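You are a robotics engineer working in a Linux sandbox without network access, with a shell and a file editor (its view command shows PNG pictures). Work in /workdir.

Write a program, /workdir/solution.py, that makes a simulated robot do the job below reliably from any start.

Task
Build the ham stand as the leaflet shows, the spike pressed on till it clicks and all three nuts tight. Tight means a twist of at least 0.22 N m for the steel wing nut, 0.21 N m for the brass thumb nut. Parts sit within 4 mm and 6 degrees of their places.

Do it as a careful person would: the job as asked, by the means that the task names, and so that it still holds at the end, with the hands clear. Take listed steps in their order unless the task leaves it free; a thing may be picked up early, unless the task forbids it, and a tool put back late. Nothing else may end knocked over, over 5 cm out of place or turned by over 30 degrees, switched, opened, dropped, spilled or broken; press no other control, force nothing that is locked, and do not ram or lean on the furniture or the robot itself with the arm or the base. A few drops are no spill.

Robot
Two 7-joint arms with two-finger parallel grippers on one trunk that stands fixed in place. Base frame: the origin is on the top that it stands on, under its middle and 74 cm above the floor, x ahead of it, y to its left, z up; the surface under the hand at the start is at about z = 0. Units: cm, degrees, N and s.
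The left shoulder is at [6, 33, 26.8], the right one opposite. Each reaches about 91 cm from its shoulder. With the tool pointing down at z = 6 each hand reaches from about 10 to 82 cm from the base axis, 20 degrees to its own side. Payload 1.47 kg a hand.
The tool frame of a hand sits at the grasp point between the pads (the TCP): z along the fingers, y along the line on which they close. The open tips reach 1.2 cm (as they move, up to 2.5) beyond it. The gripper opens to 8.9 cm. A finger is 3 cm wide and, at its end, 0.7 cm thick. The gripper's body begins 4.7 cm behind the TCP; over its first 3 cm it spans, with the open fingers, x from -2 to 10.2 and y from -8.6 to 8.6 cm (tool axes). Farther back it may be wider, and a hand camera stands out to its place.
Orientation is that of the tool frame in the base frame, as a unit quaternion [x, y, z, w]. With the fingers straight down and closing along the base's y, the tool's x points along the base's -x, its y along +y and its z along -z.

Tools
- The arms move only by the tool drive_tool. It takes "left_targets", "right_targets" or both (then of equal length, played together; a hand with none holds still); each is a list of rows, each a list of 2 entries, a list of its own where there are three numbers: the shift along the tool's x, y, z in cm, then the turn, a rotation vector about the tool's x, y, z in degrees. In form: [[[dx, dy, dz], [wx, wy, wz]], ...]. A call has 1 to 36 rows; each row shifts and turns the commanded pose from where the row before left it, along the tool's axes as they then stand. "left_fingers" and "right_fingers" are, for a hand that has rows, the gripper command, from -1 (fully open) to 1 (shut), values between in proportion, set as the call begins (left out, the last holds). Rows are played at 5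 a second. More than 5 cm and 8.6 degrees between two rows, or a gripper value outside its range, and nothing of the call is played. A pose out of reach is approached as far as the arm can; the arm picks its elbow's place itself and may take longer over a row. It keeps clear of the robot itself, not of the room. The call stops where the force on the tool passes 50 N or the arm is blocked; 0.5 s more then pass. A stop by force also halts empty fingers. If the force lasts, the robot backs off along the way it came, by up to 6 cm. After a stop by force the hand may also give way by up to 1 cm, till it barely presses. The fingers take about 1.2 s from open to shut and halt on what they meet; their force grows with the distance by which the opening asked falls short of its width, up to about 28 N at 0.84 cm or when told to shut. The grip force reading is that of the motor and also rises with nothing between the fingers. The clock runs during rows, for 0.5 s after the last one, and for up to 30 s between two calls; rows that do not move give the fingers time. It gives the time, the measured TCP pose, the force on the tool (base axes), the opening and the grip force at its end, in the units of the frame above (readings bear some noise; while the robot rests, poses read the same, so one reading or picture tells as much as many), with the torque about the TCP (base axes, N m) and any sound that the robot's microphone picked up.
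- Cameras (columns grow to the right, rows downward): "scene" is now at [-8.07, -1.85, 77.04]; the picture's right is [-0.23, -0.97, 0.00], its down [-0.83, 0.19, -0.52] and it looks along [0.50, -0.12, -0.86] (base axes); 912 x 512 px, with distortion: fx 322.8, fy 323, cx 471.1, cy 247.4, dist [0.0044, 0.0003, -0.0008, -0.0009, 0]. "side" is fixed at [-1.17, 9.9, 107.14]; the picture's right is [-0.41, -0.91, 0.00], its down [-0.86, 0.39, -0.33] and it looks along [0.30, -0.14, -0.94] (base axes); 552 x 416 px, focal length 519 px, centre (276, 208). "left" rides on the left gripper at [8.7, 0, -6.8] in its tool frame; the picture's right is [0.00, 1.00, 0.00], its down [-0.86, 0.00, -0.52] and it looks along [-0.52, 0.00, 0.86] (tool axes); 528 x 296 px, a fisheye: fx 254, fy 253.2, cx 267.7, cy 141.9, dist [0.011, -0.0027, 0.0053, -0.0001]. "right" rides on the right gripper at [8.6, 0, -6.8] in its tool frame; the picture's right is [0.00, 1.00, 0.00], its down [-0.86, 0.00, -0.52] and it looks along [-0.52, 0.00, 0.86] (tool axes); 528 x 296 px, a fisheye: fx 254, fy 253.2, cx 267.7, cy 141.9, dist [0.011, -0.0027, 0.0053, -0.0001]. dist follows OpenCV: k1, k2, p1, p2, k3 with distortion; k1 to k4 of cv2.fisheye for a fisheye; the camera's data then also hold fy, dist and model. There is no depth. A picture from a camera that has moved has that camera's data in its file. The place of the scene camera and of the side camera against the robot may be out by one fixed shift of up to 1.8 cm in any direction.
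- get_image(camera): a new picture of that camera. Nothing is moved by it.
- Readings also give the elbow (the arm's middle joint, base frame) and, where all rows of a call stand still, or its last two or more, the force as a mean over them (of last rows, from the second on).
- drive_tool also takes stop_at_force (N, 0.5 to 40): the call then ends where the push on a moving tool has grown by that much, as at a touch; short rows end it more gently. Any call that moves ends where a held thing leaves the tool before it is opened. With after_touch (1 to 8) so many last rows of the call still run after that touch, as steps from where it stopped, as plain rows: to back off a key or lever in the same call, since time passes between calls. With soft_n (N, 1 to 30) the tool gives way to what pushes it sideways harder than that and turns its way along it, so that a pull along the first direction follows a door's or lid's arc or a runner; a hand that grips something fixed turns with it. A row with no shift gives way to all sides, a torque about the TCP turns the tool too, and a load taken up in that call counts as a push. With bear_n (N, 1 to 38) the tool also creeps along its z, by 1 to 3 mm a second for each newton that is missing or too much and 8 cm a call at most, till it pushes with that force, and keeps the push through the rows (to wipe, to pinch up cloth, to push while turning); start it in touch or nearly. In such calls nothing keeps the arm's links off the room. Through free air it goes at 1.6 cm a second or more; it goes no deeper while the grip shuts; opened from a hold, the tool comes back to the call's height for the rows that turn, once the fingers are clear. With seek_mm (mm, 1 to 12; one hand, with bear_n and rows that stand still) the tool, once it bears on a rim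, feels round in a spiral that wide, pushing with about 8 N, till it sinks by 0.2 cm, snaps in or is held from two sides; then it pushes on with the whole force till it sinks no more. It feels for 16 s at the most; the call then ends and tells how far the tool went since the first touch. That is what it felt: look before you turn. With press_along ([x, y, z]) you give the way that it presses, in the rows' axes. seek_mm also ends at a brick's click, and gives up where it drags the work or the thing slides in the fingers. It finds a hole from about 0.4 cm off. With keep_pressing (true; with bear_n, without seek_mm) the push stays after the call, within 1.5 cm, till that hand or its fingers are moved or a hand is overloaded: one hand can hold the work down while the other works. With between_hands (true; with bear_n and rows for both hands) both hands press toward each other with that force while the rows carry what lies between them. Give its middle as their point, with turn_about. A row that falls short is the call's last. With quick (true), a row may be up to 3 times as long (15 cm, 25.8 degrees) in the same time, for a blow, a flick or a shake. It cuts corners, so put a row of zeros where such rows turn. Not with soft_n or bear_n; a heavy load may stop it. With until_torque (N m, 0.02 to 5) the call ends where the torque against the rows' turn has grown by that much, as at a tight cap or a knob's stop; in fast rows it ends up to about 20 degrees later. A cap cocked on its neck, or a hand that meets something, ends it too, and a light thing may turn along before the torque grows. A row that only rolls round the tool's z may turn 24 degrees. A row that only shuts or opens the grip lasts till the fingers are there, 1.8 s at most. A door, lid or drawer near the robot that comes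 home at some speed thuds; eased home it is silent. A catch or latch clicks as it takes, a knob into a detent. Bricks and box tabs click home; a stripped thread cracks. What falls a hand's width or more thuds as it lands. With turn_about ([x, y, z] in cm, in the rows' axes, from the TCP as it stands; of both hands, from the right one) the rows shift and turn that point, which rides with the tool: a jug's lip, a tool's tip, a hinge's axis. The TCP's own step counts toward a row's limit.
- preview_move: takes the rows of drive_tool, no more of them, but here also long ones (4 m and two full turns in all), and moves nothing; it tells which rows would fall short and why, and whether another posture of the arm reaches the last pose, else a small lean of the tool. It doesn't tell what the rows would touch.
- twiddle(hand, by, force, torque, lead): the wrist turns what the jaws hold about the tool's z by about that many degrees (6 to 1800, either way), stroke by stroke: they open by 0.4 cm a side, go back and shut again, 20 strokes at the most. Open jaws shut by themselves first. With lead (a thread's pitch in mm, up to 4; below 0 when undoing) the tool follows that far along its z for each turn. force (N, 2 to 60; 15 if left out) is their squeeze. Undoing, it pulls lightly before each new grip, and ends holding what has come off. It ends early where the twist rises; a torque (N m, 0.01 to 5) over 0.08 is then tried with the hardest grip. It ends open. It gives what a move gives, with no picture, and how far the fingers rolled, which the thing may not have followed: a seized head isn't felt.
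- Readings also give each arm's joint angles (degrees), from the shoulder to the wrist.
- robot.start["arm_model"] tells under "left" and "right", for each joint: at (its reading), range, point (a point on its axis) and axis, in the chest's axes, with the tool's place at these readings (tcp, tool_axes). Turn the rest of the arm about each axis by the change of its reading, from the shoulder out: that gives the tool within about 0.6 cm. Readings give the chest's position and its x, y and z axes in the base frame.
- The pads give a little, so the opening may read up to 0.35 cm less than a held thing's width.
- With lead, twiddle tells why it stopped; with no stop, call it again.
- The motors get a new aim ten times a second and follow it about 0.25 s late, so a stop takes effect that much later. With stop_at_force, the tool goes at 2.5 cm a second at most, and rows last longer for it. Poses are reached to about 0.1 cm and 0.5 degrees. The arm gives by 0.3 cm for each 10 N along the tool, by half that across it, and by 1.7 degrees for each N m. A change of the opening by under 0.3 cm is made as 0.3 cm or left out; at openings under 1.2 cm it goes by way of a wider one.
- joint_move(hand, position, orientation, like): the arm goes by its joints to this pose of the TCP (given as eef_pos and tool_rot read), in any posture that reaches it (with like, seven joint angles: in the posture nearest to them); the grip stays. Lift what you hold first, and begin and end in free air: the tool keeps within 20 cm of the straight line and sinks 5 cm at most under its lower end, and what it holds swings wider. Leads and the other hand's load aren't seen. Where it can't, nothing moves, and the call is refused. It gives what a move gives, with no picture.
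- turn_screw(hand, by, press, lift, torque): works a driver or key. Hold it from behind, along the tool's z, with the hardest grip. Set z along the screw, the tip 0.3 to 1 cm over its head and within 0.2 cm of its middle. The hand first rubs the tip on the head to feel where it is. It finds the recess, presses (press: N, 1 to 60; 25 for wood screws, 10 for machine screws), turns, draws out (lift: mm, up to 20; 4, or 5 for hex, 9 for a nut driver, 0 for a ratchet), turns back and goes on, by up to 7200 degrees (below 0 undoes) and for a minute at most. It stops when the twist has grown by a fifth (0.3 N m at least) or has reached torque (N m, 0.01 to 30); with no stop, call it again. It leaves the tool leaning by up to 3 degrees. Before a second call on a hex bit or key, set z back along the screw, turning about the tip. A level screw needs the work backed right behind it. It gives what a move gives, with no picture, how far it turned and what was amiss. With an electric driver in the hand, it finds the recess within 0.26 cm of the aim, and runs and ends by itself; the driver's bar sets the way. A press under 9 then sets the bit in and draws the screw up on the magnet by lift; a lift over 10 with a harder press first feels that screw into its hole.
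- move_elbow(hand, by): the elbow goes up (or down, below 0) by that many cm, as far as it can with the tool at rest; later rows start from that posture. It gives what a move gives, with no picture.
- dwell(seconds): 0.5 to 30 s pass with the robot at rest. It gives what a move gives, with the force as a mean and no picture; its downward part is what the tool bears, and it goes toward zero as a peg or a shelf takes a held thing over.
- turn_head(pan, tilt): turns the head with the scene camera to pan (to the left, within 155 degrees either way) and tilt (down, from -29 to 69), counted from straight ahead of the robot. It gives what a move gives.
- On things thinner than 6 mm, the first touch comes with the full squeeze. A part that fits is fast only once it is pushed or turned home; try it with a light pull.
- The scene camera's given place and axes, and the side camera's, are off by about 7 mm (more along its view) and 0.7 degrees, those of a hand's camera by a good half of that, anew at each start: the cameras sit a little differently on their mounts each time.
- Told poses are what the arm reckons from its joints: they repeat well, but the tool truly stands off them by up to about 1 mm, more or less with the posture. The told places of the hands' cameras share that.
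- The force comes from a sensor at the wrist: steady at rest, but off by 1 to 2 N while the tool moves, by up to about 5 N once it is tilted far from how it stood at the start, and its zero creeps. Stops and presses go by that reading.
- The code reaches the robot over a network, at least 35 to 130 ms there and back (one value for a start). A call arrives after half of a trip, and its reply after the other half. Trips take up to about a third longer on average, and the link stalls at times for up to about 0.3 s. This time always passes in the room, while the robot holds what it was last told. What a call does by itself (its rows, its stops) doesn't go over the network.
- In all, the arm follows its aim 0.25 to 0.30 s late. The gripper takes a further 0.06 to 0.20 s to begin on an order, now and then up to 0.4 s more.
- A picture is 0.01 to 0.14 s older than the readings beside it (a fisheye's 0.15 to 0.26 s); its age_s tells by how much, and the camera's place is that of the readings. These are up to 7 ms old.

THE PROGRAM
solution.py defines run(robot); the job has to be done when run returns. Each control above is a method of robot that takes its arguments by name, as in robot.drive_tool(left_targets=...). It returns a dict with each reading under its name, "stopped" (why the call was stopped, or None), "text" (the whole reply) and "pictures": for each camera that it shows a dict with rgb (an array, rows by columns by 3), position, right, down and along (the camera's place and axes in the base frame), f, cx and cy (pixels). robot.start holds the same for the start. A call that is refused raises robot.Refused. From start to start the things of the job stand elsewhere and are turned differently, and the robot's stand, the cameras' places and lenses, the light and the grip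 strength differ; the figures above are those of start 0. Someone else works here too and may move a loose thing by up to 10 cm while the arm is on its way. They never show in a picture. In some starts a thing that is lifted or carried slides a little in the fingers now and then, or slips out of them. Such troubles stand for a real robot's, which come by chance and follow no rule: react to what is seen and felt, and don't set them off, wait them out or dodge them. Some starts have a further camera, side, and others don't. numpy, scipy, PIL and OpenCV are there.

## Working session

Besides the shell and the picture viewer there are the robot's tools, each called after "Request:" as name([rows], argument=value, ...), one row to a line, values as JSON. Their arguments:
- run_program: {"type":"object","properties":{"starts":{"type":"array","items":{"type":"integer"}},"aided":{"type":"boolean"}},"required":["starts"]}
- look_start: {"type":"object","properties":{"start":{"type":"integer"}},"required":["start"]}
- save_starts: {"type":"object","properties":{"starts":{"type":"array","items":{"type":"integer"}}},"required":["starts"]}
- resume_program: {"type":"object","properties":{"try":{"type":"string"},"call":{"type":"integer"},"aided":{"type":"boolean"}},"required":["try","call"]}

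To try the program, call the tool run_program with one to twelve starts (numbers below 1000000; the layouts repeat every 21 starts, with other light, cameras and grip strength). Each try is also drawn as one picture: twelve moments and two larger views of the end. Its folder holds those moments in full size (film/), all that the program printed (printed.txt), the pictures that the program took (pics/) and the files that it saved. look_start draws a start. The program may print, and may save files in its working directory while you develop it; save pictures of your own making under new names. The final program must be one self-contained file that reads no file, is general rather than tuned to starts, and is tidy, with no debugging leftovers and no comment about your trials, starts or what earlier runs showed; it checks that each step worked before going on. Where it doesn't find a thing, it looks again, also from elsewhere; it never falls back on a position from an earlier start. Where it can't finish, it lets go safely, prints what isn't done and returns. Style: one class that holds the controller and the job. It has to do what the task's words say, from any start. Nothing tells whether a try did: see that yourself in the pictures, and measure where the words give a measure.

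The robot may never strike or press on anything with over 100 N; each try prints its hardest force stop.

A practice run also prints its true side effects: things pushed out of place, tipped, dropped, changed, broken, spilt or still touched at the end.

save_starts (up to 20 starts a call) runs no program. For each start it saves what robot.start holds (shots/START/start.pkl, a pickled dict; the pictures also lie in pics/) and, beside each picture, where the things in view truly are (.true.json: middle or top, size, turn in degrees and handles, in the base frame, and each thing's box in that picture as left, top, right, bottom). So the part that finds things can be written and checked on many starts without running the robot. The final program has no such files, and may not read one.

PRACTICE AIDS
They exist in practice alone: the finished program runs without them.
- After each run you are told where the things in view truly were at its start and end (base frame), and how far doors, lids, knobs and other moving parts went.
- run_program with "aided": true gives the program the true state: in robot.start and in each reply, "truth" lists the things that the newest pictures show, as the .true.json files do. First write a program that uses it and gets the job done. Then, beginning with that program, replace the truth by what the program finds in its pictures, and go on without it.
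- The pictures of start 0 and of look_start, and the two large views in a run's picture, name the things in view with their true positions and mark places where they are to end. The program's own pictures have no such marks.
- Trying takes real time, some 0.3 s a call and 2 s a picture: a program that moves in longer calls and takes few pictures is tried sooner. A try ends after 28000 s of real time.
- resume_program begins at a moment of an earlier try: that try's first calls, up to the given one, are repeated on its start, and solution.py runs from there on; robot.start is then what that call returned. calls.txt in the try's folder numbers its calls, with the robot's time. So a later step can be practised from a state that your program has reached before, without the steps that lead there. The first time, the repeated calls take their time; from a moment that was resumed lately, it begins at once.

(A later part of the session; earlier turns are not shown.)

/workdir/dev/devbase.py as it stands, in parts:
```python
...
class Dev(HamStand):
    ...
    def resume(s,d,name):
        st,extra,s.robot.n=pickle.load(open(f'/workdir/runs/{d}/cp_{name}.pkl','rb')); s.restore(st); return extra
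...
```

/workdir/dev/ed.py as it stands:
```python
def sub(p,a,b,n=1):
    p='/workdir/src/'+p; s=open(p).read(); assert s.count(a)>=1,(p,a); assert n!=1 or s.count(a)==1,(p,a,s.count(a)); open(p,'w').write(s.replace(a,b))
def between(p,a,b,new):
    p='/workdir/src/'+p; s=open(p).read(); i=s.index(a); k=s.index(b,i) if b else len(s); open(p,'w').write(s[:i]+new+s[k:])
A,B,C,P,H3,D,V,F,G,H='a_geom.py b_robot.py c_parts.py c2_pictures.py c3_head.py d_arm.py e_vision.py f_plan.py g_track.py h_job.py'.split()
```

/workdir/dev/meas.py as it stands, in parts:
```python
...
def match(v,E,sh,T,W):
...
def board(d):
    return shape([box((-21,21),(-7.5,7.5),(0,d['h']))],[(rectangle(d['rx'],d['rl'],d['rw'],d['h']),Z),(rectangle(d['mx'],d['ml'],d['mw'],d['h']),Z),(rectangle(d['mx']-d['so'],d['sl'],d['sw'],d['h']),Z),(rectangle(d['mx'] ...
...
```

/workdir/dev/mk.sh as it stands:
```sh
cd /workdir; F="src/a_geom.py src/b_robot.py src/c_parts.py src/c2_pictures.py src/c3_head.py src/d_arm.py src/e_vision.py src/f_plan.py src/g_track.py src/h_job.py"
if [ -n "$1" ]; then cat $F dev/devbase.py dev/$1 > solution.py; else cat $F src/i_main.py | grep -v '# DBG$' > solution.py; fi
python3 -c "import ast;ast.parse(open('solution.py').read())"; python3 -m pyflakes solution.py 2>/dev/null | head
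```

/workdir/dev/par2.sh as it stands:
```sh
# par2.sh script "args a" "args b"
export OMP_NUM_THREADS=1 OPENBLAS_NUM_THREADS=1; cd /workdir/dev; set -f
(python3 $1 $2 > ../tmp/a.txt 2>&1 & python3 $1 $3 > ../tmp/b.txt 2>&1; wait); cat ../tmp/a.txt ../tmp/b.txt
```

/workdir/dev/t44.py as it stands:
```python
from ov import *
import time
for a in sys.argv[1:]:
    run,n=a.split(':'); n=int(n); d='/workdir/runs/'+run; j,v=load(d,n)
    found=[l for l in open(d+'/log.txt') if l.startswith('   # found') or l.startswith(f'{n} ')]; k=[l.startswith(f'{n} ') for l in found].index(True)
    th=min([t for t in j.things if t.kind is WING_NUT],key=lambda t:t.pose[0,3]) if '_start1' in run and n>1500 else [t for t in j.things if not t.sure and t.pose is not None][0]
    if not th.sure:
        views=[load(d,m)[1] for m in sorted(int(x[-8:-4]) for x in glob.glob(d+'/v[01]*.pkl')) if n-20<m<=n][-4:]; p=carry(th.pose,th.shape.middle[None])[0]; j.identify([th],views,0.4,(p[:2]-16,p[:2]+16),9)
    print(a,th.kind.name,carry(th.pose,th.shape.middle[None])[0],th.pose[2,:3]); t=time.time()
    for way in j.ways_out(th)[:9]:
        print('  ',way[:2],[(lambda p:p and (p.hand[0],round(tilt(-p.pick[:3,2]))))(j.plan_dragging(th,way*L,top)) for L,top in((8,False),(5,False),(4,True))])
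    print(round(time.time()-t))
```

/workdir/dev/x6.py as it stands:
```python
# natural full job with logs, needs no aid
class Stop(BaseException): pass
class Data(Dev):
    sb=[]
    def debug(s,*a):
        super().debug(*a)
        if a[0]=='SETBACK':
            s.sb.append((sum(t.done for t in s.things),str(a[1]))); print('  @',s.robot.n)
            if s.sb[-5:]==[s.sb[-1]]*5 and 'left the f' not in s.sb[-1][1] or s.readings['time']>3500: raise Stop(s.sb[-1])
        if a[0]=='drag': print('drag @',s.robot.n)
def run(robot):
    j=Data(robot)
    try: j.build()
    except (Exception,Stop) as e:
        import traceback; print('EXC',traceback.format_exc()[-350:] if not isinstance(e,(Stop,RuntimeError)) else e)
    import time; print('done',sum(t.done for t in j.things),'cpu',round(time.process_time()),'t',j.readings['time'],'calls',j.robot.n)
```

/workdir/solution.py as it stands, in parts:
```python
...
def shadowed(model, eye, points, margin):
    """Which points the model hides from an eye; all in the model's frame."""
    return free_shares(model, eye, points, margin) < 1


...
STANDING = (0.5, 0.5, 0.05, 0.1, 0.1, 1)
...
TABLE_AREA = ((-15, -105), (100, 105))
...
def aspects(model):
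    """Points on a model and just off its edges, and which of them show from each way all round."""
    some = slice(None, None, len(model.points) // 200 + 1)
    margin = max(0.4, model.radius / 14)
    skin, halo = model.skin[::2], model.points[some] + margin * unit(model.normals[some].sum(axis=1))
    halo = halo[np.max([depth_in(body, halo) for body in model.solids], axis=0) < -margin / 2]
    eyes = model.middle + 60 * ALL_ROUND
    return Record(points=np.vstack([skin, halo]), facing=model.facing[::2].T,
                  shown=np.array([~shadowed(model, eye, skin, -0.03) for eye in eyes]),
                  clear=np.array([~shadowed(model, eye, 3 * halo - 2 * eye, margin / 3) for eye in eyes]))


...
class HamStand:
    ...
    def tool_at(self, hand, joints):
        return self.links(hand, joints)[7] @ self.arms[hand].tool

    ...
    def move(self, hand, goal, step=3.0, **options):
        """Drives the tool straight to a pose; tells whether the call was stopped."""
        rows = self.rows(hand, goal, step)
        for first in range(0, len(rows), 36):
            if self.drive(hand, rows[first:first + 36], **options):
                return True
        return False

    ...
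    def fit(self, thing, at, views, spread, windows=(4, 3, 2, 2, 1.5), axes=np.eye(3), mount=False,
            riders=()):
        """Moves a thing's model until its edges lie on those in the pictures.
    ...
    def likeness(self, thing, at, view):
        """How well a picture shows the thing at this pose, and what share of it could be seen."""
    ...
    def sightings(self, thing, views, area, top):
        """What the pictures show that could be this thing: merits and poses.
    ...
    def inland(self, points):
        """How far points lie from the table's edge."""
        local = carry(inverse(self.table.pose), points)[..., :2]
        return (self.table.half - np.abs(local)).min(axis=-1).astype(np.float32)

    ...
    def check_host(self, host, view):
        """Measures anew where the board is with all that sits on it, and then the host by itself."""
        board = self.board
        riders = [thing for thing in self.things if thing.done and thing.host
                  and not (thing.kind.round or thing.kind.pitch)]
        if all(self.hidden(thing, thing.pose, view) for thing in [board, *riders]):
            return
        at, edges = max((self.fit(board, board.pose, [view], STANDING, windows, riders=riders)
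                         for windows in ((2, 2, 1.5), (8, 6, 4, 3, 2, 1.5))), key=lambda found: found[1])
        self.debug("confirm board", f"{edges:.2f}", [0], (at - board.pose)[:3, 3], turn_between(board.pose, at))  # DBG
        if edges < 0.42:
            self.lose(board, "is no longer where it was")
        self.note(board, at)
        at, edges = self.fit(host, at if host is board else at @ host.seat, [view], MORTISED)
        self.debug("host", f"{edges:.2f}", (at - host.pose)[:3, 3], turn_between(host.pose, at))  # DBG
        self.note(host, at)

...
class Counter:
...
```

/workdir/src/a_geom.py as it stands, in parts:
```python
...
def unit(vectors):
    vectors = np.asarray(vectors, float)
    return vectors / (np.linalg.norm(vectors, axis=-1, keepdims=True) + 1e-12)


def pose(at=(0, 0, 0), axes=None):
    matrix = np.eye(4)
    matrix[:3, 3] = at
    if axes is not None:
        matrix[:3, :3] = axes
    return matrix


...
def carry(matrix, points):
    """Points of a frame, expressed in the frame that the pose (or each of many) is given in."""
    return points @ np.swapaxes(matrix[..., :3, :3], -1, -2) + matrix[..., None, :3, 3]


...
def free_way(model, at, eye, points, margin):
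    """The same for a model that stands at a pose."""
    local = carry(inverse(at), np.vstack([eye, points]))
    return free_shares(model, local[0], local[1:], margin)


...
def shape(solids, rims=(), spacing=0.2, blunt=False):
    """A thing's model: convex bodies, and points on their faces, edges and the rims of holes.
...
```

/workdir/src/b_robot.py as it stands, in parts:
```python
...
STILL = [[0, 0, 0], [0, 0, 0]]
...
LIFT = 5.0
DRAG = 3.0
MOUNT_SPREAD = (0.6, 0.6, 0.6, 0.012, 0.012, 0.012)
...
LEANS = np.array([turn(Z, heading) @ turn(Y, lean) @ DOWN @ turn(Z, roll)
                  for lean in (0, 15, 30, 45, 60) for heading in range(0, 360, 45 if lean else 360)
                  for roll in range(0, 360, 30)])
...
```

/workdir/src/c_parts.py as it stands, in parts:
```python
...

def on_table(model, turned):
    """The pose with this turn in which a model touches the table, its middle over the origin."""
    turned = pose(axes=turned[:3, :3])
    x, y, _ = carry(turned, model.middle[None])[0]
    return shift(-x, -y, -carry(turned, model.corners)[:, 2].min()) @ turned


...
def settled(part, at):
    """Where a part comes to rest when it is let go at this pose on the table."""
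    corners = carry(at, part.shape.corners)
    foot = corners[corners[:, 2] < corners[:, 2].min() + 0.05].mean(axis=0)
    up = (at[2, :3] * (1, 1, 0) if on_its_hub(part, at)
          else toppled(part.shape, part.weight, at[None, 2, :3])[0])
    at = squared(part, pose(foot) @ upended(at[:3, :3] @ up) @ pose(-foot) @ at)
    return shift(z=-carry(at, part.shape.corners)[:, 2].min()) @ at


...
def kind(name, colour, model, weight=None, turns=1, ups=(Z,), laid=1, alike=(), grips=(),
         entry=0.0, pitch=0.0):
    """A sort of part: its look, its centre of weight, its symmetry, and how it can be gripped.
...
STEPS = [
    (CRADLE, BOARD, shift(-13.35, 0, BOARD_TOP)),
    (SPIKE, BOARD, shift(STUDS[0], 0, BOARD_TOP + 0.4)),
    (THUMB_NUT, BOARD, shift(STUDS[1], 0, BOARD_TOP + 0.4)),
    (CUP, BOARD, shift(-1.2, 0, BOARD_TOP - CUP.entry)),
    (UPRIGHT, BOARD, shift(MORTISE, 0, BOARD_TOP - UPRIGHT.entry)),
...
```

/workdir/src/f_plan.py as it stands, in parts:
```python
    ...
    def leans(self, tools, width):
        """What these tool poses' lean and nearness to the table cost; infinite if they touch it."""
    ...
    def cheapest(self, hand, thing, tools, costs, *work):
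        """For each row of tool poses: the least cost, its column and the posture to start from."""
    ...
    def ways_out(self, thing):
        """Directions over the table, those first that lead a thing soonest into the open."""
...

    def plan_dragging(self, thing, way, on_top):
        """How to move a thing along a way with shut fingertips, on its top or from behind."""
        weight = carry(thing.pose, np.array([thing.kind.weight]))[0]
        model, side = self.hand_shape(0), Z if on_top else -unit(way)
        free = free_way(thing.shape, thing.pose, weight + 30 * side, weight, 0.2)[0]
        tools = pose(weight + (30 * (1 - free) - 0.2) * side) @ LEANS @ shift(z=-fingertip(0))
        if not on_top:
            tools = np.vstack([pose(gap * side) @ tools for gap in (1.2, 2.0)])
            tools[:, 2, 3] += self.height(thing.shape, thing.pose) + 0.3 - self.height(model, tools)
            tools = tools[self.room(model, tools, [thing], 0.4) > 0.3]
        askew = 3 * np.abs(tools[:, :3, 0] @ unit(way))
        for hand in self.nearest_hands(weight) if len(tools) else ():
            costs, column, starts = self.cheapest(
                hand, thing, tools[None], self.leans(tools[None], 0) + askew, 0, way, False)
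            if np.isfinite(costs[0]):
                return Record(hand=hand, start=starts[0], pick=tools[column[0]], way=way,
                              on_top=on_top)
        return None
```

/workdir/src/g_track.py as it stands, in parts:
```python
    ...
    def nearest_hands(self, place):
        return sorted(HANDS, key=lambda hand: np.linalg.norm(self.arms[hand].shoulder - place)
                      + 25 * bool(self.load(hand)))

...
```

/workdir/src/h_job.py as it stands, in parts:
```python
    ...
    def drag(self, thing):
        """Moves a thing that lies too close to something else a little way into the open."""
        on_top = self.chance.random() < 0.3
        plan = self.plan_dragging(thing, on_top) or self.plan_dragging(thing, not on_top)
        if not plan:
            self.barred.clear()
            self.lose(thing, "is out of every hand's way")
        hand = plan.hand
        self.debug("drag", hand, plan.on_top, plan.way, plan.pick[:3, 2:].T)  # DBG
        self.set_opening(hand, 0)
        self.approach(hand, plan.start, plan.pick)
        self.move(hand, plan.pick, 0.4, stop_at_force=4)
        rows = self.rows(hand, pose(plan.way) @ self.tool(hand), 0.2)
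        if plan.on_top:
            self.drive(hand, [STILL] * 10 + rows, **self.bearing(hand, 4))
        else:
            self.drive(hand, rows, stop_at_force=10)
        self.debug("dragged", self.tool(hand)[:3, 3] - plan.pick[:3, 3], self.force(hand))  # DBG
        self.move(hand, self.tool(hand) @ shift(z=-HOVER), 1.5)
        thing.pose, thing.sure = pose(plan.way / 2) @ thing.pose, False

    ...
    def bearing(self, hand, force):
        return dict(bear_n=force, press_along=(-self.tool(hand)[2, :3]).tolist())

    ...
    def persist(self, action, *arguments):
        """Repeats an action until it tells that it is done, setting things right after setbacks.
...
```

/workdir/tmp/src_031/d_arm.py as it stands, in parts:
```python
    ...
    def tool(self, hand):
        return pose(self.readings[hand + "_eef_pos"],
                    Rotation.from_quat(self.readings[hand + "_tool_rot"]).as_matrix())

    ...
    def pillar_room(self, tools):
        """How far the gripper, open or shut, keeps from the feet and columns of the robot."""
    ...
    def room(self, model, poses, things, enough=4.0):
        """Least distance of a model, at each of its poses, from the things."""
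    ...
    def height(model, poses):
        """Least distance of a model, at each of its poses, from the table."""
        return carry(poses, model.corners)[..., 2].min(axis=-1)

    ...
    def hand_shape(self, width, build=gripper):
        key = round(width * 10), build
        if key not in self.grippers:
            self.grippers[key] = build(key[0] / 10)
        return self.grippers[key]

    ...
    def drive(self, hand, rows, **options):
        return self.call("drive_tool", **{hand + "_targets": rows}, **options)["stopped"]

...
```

```bash
cd /workdir/runs; for f in 02[0-9]*/log.txt 033*/log.txt; do grep -q "# drag" $f && echo $f $(grep "# found\|# drag " $f | tr -s ' ' | awk '/# drag/{print prev; print $0; show=1; next} {if(show){print $0; show=0}; prev=$0}' | sed 's/# found //; s/# drag /DRAG /' | cut -c1-46 | uniq | head -9 | tr '\n' '|'); done | cut -c1-430
```

```text
028_start28/log.txt clamp bar 0.68 [26.46 -3.41 4.5 ] [-1. 0. 0.0| DRAG left [-2.5 0. 0. ] [[-0.18 -0.18 -0.97]| clamp bar 0.66 [24.28 -4.38 4.56] [ 1. 0. -0.|
028_start29/log.txt saddle 0.71 [29.04 35.28 5.17] [ 0.5 -0. -0.8| DRAG right [-0. -2.5 0. ] [[-0.18 0.18 -0.97]| saddle 0.71 [29.04 35.3 5.18] [-0.51 0. -0.86| DRAG right [-0. -2.5 0. ] [[-0.18 0.18 -0.97]| saddle 0.56 [29.22 34.4 6.72] [-0.52 -0. 0.85| saddle 0.71 [29.03 35.32 5.18] [-0.51 0. -0.8| DRAG right [-0. -2.5 0. ] [[-0.18 0.18 -0.97]| saddle 0.57 [29.25 34.5 6.74] [-0.46 -0. 0.89| saddle 0.69 [29.06 35.35 5.19] [ 0
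028_start33/log.txt brace 0.75 [10.05 1.8 4.54] [-0. -0. 1.] -0.0| DRAG right [-0. -2.5 0. ] [[ 0. 0. -1. ]| brace 0.74 [7.51 9.65 2.72] [ 1. 0. -0.] -0.1|
029_start12/log.txt wing nut 0.69 [ 38.23 -11.8 0.79] [ 0.85 -0. | DRAG left [2.5 0. 0. ] [[ 0. 0. -1. ]| wing nut 0.76 [ 44.4 -12.1 0.85] [ 0.95 -0.31|
029_start17/log.txt wing nut 0.77 [25.86 23.81 0.79] [ 0.85 -0. -| DRAG right [0. 2.5 0. ] [[ -0.18 0.18 -0.97]| wing nut 0.75 [ 34.03 -29.63 0.8 ] [ 0.95 -0.| DRAG right [0. 2.5 0. ] [[ -0.35 0.35 -0.87]| wing nut 0.72 [ 33.92 -26.87 0.83] [ 0.95 -0.| wing nut 0.66 [56.03 22.22 1.2 ] [0. 0. 1.] 0| DRAG left [ 2.31 -0.96 0. ] [[ 0. 0.5 -0.87]| wing nut 0.55 [56.43 22.75 1.2 ] [0. 0. 1.] 0| wing nut 0.65 [22.21 24.57 0.79] [ 0.
029_start3/log.txt wing nut 0.76 [ 9.18 -43.5 0.86] [0.95 0.32 0| DRAG right [ 0.96 -2.31 0. ] [[ 0. 0.71 -0.71| wing nut 0.77 [ 9.2 -43.44 0.86] [0.95 0.32 0| spacer 0.68 [ 10.51 -23.49 2.2 ] [-0. -0. 1.]| DRAG right [ 0.96 -2.31 0. ] [[ 0. 0.71 -0.71| wing nut 0.79 [ 9.29 -43.25 0.86] [0.95 0.32 | DRAG right [ 0.96 -2.31 0. ] [[ 0. 0.71 -0.71| wing nut 0.79 [ 9.27 -43.03 0.86] [0.95 0.32 | DRAG right [ 0.96 -2.31 0. ] [[ 0. 
029_start5/log.txt upright 0.89 [ 13.97 -56. 1.4 ] [ 1. 0. -0.] | DRAG right [-2.31 0.96 0. ] [[ 0. 0.5 -0.87]| upright 0.88 [ 13.9 -55.95 1.4 ] [ 1. -0. -0.| DRAG right [-2.31 0.96 0. ] [[ 0. 0.5 -0.87]| upright 0.87 [ 13.77 -55.9 1.4 ] [ 1. 0. -0.]| DRAG right [ 0.96 -2.31 0. ] [[ 0. 0.5 -0.87]| upright 0.88 [ 13.84 -56.2 1.4 ] [ 1. -0. -0.| DRAG right [2.5 0. 0. ] [[ 0. 0.5 -0.87]| upright 0.87 [ 14.05 -56.16 1.4 ] [ 1. 0. 
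029_start8/log.txt spacer 0.74 [ 0.28 -8.74 2.2 ] [-0. -0. 1.] -| DRAG right [2.31 0.96 0. ] [[ 0. 0. -1. ]| spacer 0.74 [ 0.28 -8.74 2.2 ] [-0. -0. 1.] -| DRAG right [2.31 0.96 0. ] [[ 0. 0. -1. ]| spacer 0.74 [ 0.28 -8.74 2.2 ] [-0. -0. 1.] -| DRAG right [2.31 0.96 0. ] [[ 0. 0. -1. ]| spike 0.71 [75.38 39.45 0.8 ] [ 1. 0. -0.] 0.| spacer 0.67 [ -1.42 -11.32 0.9 ] [ 1. -0. 0.]| DRAG left [ 1.77 -1.77 0. ] [[-0.18 0.18 -0.9|
033_start1/log.txt clamp bar 0.61 [ 8.23 -0.92 0.75] [-0. 0. -1.| DRAG left False [0. 5. 0.] [[ 0. 0.26 -0.97]| clamp bar 0.56 [8.37 2.06 0.75] [ 0. -0. -1.]| clamp bar 0.63 [8.34 2.05 0.75] [ 0. 0. -1.] | DRAG left False [0. 5. 0.] [[-0. -0.26 -0.97]| clamp bar 0.59 [8.63 6.79 0.75] [ 0. -0. -1.]| clamp bar 0.80 [ 58.11 -27.39 0.75] [-0. -0. | DRAG right False [5. 0. 0.] [[ 0.5 -0.5 -0.71| wing nut 0.71 [ 12.79 -25.9 0.87] [ 
033_start15/log.txt clamp bar 0.60 [31.55 -8.38 3.88] [ 0.01 -0. | DRAG right False [0. 5. 0.] [[ -0. -0.5 -0.87| clamp bar 0.50 [31.9 -3.49 3.11] [-0.01 -0. 1|
033_start7/log.txt spacer 0.73 [ 15.66 -27.79 0.9 ] [1. 0. 0.] 0| DRAG right False [0. 5. 0.] [[ -0.71 0. -0.71| spacer 0.72 [ 14.18 -25.4 0.9 ] [ 1. -0. 0.] | spacer 0.78 [ 14.34 -25.74 0.9 ] [ 1. -0. 0.]| DRAG right False [0. 5. 0.] [[ -0.71 0. -0.71| spacer 0.77 [ 13.1 -24.42 0.9 ] [ 1. -0. 0.] |
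```

```bash
cd /workdir/dev; python3 - <<'E'
from ed import *
between(F,"    def plan_dragging",None,'''    def plan_dragging(self, thing, way, on_top):
        """How to move a thing along a way with shut fingertips, on its top or from behind."""
        weight = carry(thing.pose, np.array([thing.kind.weight]))[0]
        model, side = self.hand_shape(0), Z if on_top else -unit(way)
        free = free_way(thing.shape, thing.pose, weight + 30 * side, weight, 0.2)[0]
        touch = weight + (30 * (1 - free) - 0.2) * side
        behind = touch * (1, 1, 0) + (self.height(thing.shape, thing.pose) + 0.3) * Z
        spots = [touch] if on_top else [behind + gap * side for gap in (1.0, 1.9)]
        tools = np.array([pose(spot - foot_of(model, at)) @ at for spot in spots for at in LEANS])
        tools = tools[self.room(model, tools, [thing], 0.4) > (-0.25 if on_top else 0.3)]
        askew = 3 * np.abs(tools[:, :3, 0] @ unit(way))
        for hand in self.nearest_hands(weight) if len(tools) else ():
            costs, column, starts = self.cheapest(
                hand, thing, tools[None], self.leans(tools[None], 0) + askew, 0, way, False)
            if np.isfinite(costs[0]):
                return Record(hand=hand, start=starts[0], pick=tools[column[0]], way=way,
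                              on_top=on_top)
        return None
''')
sub(C,'''def on_table(model, turned):''','''def foot_of(model, at):
    """The middle of a model's lowest corners."""
    corners = carry(at, model.corners)
    return corners[corners[:, 2] < corners[:, 2].min() + 0.05].mean(axis=0)


def on_table(model, turned):''')
sub(C,'''    corners = carry(at, part.shape.corners)
    foot = corners[corners[:, 2] < corners[:, 2].min() + 0.05].mean(axis=0)
''','''    foot = foot_of(part.shape, at)
''')
sub(H,'''        """Moves a thing that lies too close to something else a little way into the open."""
        on_top = self.chance.random() < 0.3
        plan = self.plan_dragging(thing, on_top) or self.plan_dragging(thing, not on_top)
''','''        """Moves a thing that lies too close to something else a little way into the open.

        Chance has a say in how, so that a way that has not worked is not clung to.
        """
        options = sorted((rank + doubt + self.chance.uniform(0, 4), length * way, on_top)
                         for rank, way in enumerate(self.ways_out(thing)[:9])
                         for doubt, length, on_top in ((0, 8, False), (1, 5, False), (3, 4, True)))
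        plan = next(filter(None, (self.plan_dragging(thing, *option[1:]) for option in options)), None)
''')
sub(H,"self.drive(hand, [STILL] * 10 + rows, **self.bearing(hand, 4))","self.drive(hand, [STILL] * 10 + rows, **self.bearing(hand, 7))")
sub(H,"pose(plan.way) @ self.tool(hand), 0.2)","pose(plan.way) @ self.tool(hand), 0.25)")
sub(B,"DRAG = 3.0","DRAG = 4.0")
E
cd ..; bash dev/mk.sh x6.py; cd dev; bash par2.sh t44.py "033_start1:1592 033_start1:1609 033_start1:1735" "033_start1:1374 033_start15:1352" | grep -v "^   #" | cut -c1-70
```

```text
033_start1:1592 wing nut [ 10.03 -24.63   0.87] [ 0.95 -0.33  0.  ]
   [0.38 0.92] [None, None, ('r', 45)]
   [0.71 0.71] [None, None, ('r', 45)]
   [0. 1.] [None, None, ('r', 45)]
   [0.92 0.38] [None, None, ('r', 45)]
   [-0.38  0.92] [None, None, ('r', 45)]
   [1. 0.] [None, None, ('r', 45)]
   [-0.71  0.71] [None, None, ('r', 45)]
   [ 0.92 -0.38] [None, None, None]
   [-0.92  0.38] [None, None, ('r', 45)]
27
033_start1:1609 wing nut [ 12.78 -25.91   0.87] [ 0.95 -0.33  0.  ]
   [0.71 0.71] [None, None, ('r', 45)]
   [0.92 0.38] [None, None, ('r', 45)]
   [0.38 0.92] [None, None, ('r', 45)]
   [1. 0.] [None, None, ('r', 45)]
   [0. 1.] [None, None, ('r', 45)]
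   [ 0.92 -0.38] [None, None, None]
   [-0.38  0.92] [None, None, ('r', 45)]
   [ 0.71 -0.71] [None, None, None]
   [-0.71  0.71] [None, None, ('r', 45)]
30
033_start1:1735 wing nut [ 13.98 -28.78   0.87] [ 0.95 -0.33  0.  ]
   [0.92 0.38] [None, None, None]
   [0.71 0.71] [None, None, None]
   [1. 0.] [None, None, None]
   [0.38 0.92] [None, None, None]
   [ 0.92 -0.38] [None, None, None]
   [0. 1.] [None, None, None]
   [ 0.71 -0.71] [None, None, None]
   [-0.38  0.92] [None, None, None]
   [ 0.38 -0.92] [None, None, None]
32
033_start1:1374 clamp bar [ 8.26 -0.92  0.75] [-0.  0. -1.]
   [0.38 0.92] [None, None, ('r', 30)]
   [0. 1.] [('l', 60), ('l', 15), ('r', 15)]
   [-0.38  0.92] [None, ('l', 30), None]
   [0.71 0.71] [None, None, ('r', 15)]
   [-0.71  0.71] [None, None, None]
   [0.92 0.38] [None, None, ('r', 15)]
   [-0.92  0.38] [None, None, None]
   [-1.  0.] [None, None, None]
   [1. 0.] [None, None, ('r', 45)]
21
033_start15:1352 clamp bar [31.56 -8.38  3.86] [ 0.  0. -1.]
   [1. 0.] [None, None, ('r', 15)]
   [0.92 0.38] [None, None, ('r', 15)]
   [ 0.92 -0.38] [None, None, ('r', 15)]
   [0. 1.] [('r', 30), ('r', 45), ('r', 15)]
   [ 0.38 -0.92] [None, None, ('r', 15)]
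   [0.71 0.71] [None, None, ('r', 15)]
   [-0.38  0.92] [('r', 30), ('r', 30), ('r', 15)]
   [-0. -1.] [('r', 15), ('r', 15), ('r', 15)]
   [ 0.71 -0.71] [None, None, ('r', 15)]
14
```

```bash
cd /workdir/dev; python3 - <<'E'
from ed import *
sub(F,"for gap in (1.0, 1.9)]","for gap in (0.6, 1.3, 2, 3)]")
sub(F,'''        tools = tools[self.room(model, tools, [thing], 0.4) > (-0.25 if on_top else 0.3)]
''','''        tools = tools[self.pillar_room(tools) > 0.3]
        tools = tools[self.room(model, tools, [thing], 0.4) > (-0.25 if on_top else 0.3)]
''')
E
cd ..; bash dev/mk.sh x6.py; cd dev; bash par2.sh t44.py "033_start1:1592 033_start1:1609" "033_start1:1735 033_start1:1374" | grep -v "^   #" | cut -c1-70
```

```text
033_start1:1592 wing nut [ 10.03 -24.63   0.87] [ 0.95 -0.33  0.  ]
   [0.38 0.92] [None, None, ('r', 45)]
   [0.71 0.71] [None, None, ('r', 45)]
   [0. 1.] [None, None, ('r', 45)]
   [0.92 0.38] [None, None, ('r', 45)]
   [-0.38  0.92] [None, None, ('r', 45)]
   [1. 0.] [None, None, ('r', 45)]
   [-0.71  0.71] [None, None, ('r', 45)]
   [ 0.92 -0.38] [None, None, None]
   [-0.92  0.38] [None, None, ('r', 45)]
4
033_start1:1609 wing nut [ 12.78 -25.91   0.87] [ 0.95 -0.33  0.  ]
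   [0.71 0.71] [None, None, ('r', 45)]
   [0.92 0.38] [None, None, ('r', 45)]
   [0.38 0.92] [None, None, ('r', 45)]
   [1. 0.] [None, None, ('r', 45)]
   [0. 1.] [None, None, ('r', 45)]
   [ 0.92 -0.38] [None, None, None]
   [-0.38  0.92] [None, None, ('r', 45)]
   [ 0.71 -0.71] [None, None, None]
   [-0.71  0.71] [None, None, ('r', 45)]
4
033_start1:1735 wing nut [ 13.98 -28.78   0.87] [ 0.95 -0.33  0.  ]
   [0.92 0.38] [None, None, None]
   [0.71 0.71] [None, None, None]
   [1. 0.] [None, None, None]
   [0.38 0.92] [None, None, None]
   [ 0.92 -0.38] [None, None, None]
   [0. 1.] [None, None, None]
   [ 0.71 -0.71] [None, None, None]
   [-0.38  0.92] [None, None, None]
   [ 0.38 -0.92] [None, None, None]
2
033_start1:1374 clamp bar [ 8.26 -0.92  0.75] [-0.  0. -1.]
   [0.38 0.92] [None, None, ('r', 30)]
   [0. 1.] [None, ('r', 0), ('r', 15)]
   [-0.38  0.92] [('l', 30), ('l', 30), None]
   [0.71 0.71] [None, None, ('r', 15)]
   [-0.71  0.71] [None, None, None]
   [0.92 0.38] [None, None, ('r', 15)]
   [-0.92  0.38] [None, None, None]
   [-1.  0.] [None, None, None]
   [1. 0.] [None, None, ('r', 45)]
9
```

```bash
cd /workdir/dev; cat > x7.py <<'E'
# resume a stress run at a checkpoint
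exec(open('/workdir/dev/x6.py').read().split('def run')[0])
def run(robot):
    j=Data(robot); j.resume(RUN,f'done{K}'); j.screw=lambda nut:None; j.readings['time']=0
    dbg=Dev.debug
    def debug(*a):
        dbg(j,*a)
        if a[0] in('drag','dragged','found','plan','SETBACK'): print(j.robot.n,' '.join(' '.join(map(str,a)).split())[:90])
        if j.robot.n>N+500: raise Stop
    j.debug=debug; N=j.robot.n
    try:
        for step in STEPS[K+1:K+2]: j.persist(j.advance,*step)
    except (Exception,Stop) as e:
        import traceback; print('EXC',traceback.format_exc()[-250:])
    print('done',sum(t.done for t in j.things),'calls',j.robot.n)
RUN,K='033_start1',10
E
cd ..; bash dev/mk.sh x7.py; grep "cp done10" runs/033_start1/log.txt
```

```text
   # [cp done10 call 1592]
```

Request:
resume_program(try="033_start1", call=1592, aided=true)

```text
start 1: the program ran to its end; ended at 2741 s after 124 calls; force stops 0; side effects: none; picture: runs/034_start1/film.png
truly, at the start (base frame, cm): ham stand board middle [21.9, 6.4, 2.2], turned -93.0 degrees; wooden upright middle [41.0, -18.8, 12.2], turned -38.0 degrees; dark brace middle [25.5, -24.5, 4.6], turned -90.0 degrees; steel spacer middle [28.6, -35.7, 2.2], turned 158.0 degrees; dark brace middle [35.0, -28.8, 4.6], turned -78.0 degrees; steel spacer middle [29.6, -29.3, 2.2], turned -171.0 degrees; hoof saddle middle [40.1, 16.5, 1.5], turned -26.0 degrees; clamp bar middle [42.1, 35.3, 0.8], turned 22.0 degrees; red drip cup middle [34.4, 50.9, 1.7], turned -74.0 degrees; black cradle middle [20.7, 44.2, 2.3], turned -100.0 degrees; steel wing nut middle [26.1, -49.2, 0.9], turned -139.0 degrees; steel wing nut middle [10.1, -23.6, 0.9], turned 81.0 degrees; brass thumb nut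 middle [54.2, 39.7, 0.9], turned 20.0 degrees; blunt spike middle [54.0, 52.4, 0.8], turned 152.0 degrees; leaflet middle [59.8, 14.2, 13.3], turned -92.0 degrees
truly, at the end (base frame, cm): ham stand board middle [21.9, 6.4, 2.2], turned -93.0 degrees; wooden upright middle [21.3, -6.2, 13.4], turned -93.0 degrees; dark brace middle [21.0, -10.4, 6.1], turned -93.0 degrees; steel spacer middle [17.0, -5.9, 21.5], turned -129.0 degrees; dark brace middle [21.4, -1.9, 6.1], turned 87.0 degrees; steel spacer middle [25.6, -6.4, 21.5], turned 20.0 degrees; hoof saddle middle [21.3, -6.2, 19.6], turned 87.0 degrees; clamp bar middle [21.4, -6.1, 23.8], turned -94.0 degrees; red drip cup middle [22.0, 7.6, 2.8], turned -93.0 degrees; black cradle middle [22.7, 19.7, 5.4], turned -93.0 degrees; steel wing nut middle [26.1, -49.2, 0.9], turned -139.0 degrees; steel wing nut middle [17.0, -5.9, 26.4], turned 0.0 degrees; brass thumb nut middle [22.4, 15.5, 5.1], turned -8.0 degrees; blunt spike middle [22.8, 22.8, 5.1], turned -78.0 degrees
1592 drag right True [1.53 3.7 0. ] [[ -0.71 0. -0.71] [ 10.94 -24.62 3.93]]
1598 dragged [ 1.46 3.64 -0.33] [ 0.4 -2.7 7.8]
1610 found wing nut 0.78 [ 11.32 -21.47 0.87] [0.95 0.33 0. ] 0.0
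1610 plan wing nut right False 18.9 2.33 [ 40.8 -20. 0.86] 90.0
1639 plan wing nut left False 12.1 4.09 [ 38. -23.49 0.36] 25.0
1667 plan wing nut left True 1.0 1.72 [16.89 -5.88 24.39] 0.0
done 12 calls 1716
```

```bash
cd /workdir; cp -r src tmp/src_034; bash dev/mk.sh; wc -l solution.py; awk 'length>104' solution.py | wc -l; grep -c "debug\|checkpoint\|DBG" solution.py
```

```text
2289 solution.py
6
0
```

```bash
cd /workdir; awk 'length>102 {print FILENAME":"FNR": "length}' src/*.py | while read a l; do f=${a%%:*}; n=$(echo $a | cut -d: -f2); sed -n "${n}p" $f | grep -v "# DBG" | sed "s|^|$a |"; done; python3 - <<'E'
import ast,re
src=open('solution.py').read(); t=ast.parse(src)
names=[n.name for n in ast.walk(t) if isinstance(n,(ast.FunctionDef,ast.ClassDef))]+[x.id for n in t.body if isinstance(n,ast.Assign) for x in ast.walk(n.targets[0]) if isinstance(x,ast.Name)]
print('unused',[n for n in names if len(re.findall(r'\b'+n+r'\b',src))<2])
import collections; print('dups',[n for n,c in collections.Counter(names).items() if c>1])
E
```

```text
src/c_parts.py:128:                   clear=np.array([~shadowed(model, eye, 3 * halo - 2 * eye, margin / 3) for eye in eyes]))
src/c_parts.py:209:           (-0.78, 0.78))]), (-0.52, 0, 3.85), ups=(Z, Y, -Y, X, (-0.82, 0, -0.58)), alike=(180,), entry=1.5,
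src/d_arm.py:337:         """Moves the joints; where that is refused, the tool leads a little way. Tells if it arrived."""
src/d_arm.py:348:                 stopped = self.move(hand, self.tool_at(hand, start + share * (joints - start))[0], 1.0,
src/e_vision.py:194:             heats.append(cv2.GaussianBlur(sums[..., 0] / (sums[..., 1] + 0.7) * (self.inland(grid) > 1),
src/e_vision.py:289:         skins = [carry(rest, kind.shape.skin)[kind.shape.facing @ rest[2, :3] > -0.3, 2] for rest in rests]
src/e_vision.py:306:         """Sightings of the spike on its base: it mirrors all that is round it but for its flat tip."""
src/g_track.py:49:                          for windows in ((2, 2, 1.5), (8, 6, 4, 3, 2, 1.5))), key=lambda found: found[1])
src/g_track.py:201:                 likeness, seen = np.transpose([self.likeness(thing, thing.pose, view) for view in near])
src/g_track.py:282:                 found = sorted(self.sightings(thing, views, TABLE_AREA, 7), key=lambda match: match[0])
src/h_job.py:43:         """Whether a held thing has turned, or slid so that the fingers would come lower than planned."""
src/h_job.py:103:         plan = next(filter(None, (self.plan_dragging(thing, *option[1:]) for option in options)), None)
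src/h_job.py:228:         """Takes the spike by its cone, where the fingers cannot slide off, and pushes till it clicks."""
unused ['run', '__init__']
dups []
```

```bash
cd /workdir/dev; python3 - <<'E'
from ed import *
sub(C,'''    return Record(points=np.vstack([skin, halo]), facing=model.facing[::2].T,
                  shown=np.array([~shadowed(model, eye, skin, -0.03) for eye in eyes]),
                  clear=np.array([~shadowed(model, eye, 3 * halo - 2 * eye, margin / 3) for eye in eyes]))
''','''    shown = [~shadowed(model, eye, skin, -0.03) for eye in eyes]
    clear = [~shadowed(model, eye, 3 * halo - 2 * eye, margin / 3) for eye in eyes]
    return Record(points=np.vstack([skin, halo]), facing=model.facing[::2].T,
                  shown=np.array(shown), clear=np.array(clear))
''')
sub(C,'''          (-0.78, 0.78))]), (-0.52, 0, 3.85), ups=(Z, Y, -Y, X, (-0.82, 0, -0.58)), alike=(180,), entry=1.5,
''','''          (-0.78, 0.78))]), (-0.52, 0, 3.85),
    ups=(Z, Y, -Y, X, (-0.82, 0, -0.58)), alike=(180,), entry=1.5,
''')
sub(D,"Moves the joints; where that is refused, the tool leads a little way. Tells if it arrived.","Moves the joints or, if that is refused, the tool a little way. Tells if it arrived.")
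sub(D,'''                stopped = self.move(hand, self.tool_at(hand, start + share * (joints - start))[0], 1.0,
                                    stop_at_force=10)
''','''                nearer = self.tool_at(hand, start + share * (joints - start))[0]
                stopped = self.move(hand, nearer, 1.0, stop_at_force=10)
''')
sub(V,'''            heats.append(cv2.GaussianBlur(sums[..., 0] / (sums[..., 1] + 0.7) * (self.inland(grid) > 1),
                                          (0, 0), radius / step / 3))
''','''            shares = sums[..., 0] / (sums[..., 1] + 0.7) * (self.inland(grid) > 1)
            heats.append(cv2.GaussianBlur(shares, (0, 0), radius / step / 3))
''')
sub(V,'''        skins = [carry(rest, kind.shape.skin)[kind.shape.facing @ rest[2, :3] > -0.3, 2] for rest in rests]
''','''        skins = [carry(rest, kind.shape.skin)[kind.shape.facing @ rest[2, :3] > -0.3, 2]
                 for rest in rests]
''')
sub(V,"Sightings of the spike on its base: it mirrors all that is round it but for its flat tip.","Sightings of the spike on its base: but for its flat tip, it mirrors what is round it.")
sub(G,'''        at, edges = max((self.fit(board, board.pose, [view], STANDING, windows, riders=riders)
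                         for windows in ((2, 2, 1.5), (8, 6, 4, 3, 2, 1.5))), key=lambda found: found[1])
''','''        trials = [self.fit(board, board.pose, [view], STANDING, windows, riders=riders)
                  for windows in ((2, 2, 1.5), (8, 6, 4, 3, 2, 1.5))]
        at, edges = max(trials, key=lambda found: found[1])
''')
sub(G,'''                likeness, seen = np.transpose([self.likeness(thing, thing.pose, view) for view in near])
''','''                likeness, seen = np.transpose([self.likeness(thing, thing.pose, view)
                                               for view in near])
''')
sub(G,'''                found = sorted(self.sightings(thing, views, TABLE_AREA, 7), key=lambda match: match[0])
''','''                found = self.sightings(thing, views, TABLE_AREA, 7)
                found.sort(key=lambda match: match[0])
''')
sub(H,"Whether a held thing has turned, or slid so that the fingers would come lower than planned.","Whether a held thing has turned, or slid so that the fingers would come too low.")
sub(H,'''        plan = next(filter(None, (self.plan_dragging(thing, *option[1:]) for option in options)), None)
''','''        plans = (self.plan_dragging(thing, way, on_top) for _, way, on_top in options)
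        plan = next(filter(None, plans), None)
''')
sub(H,"Takes the spike by its cone, where the fingers cannot slide off, and pushes till it clicks.","Grips the spike's cone, where the fingers cannot slide, and pushes till it clicks.")
E
cd ..; bash dev/mk.sh; python3 -c "import solution"; awk 'length>102' solution.py | wc -l; cp solution.py tmp/final_035.py
```

```text
0
```

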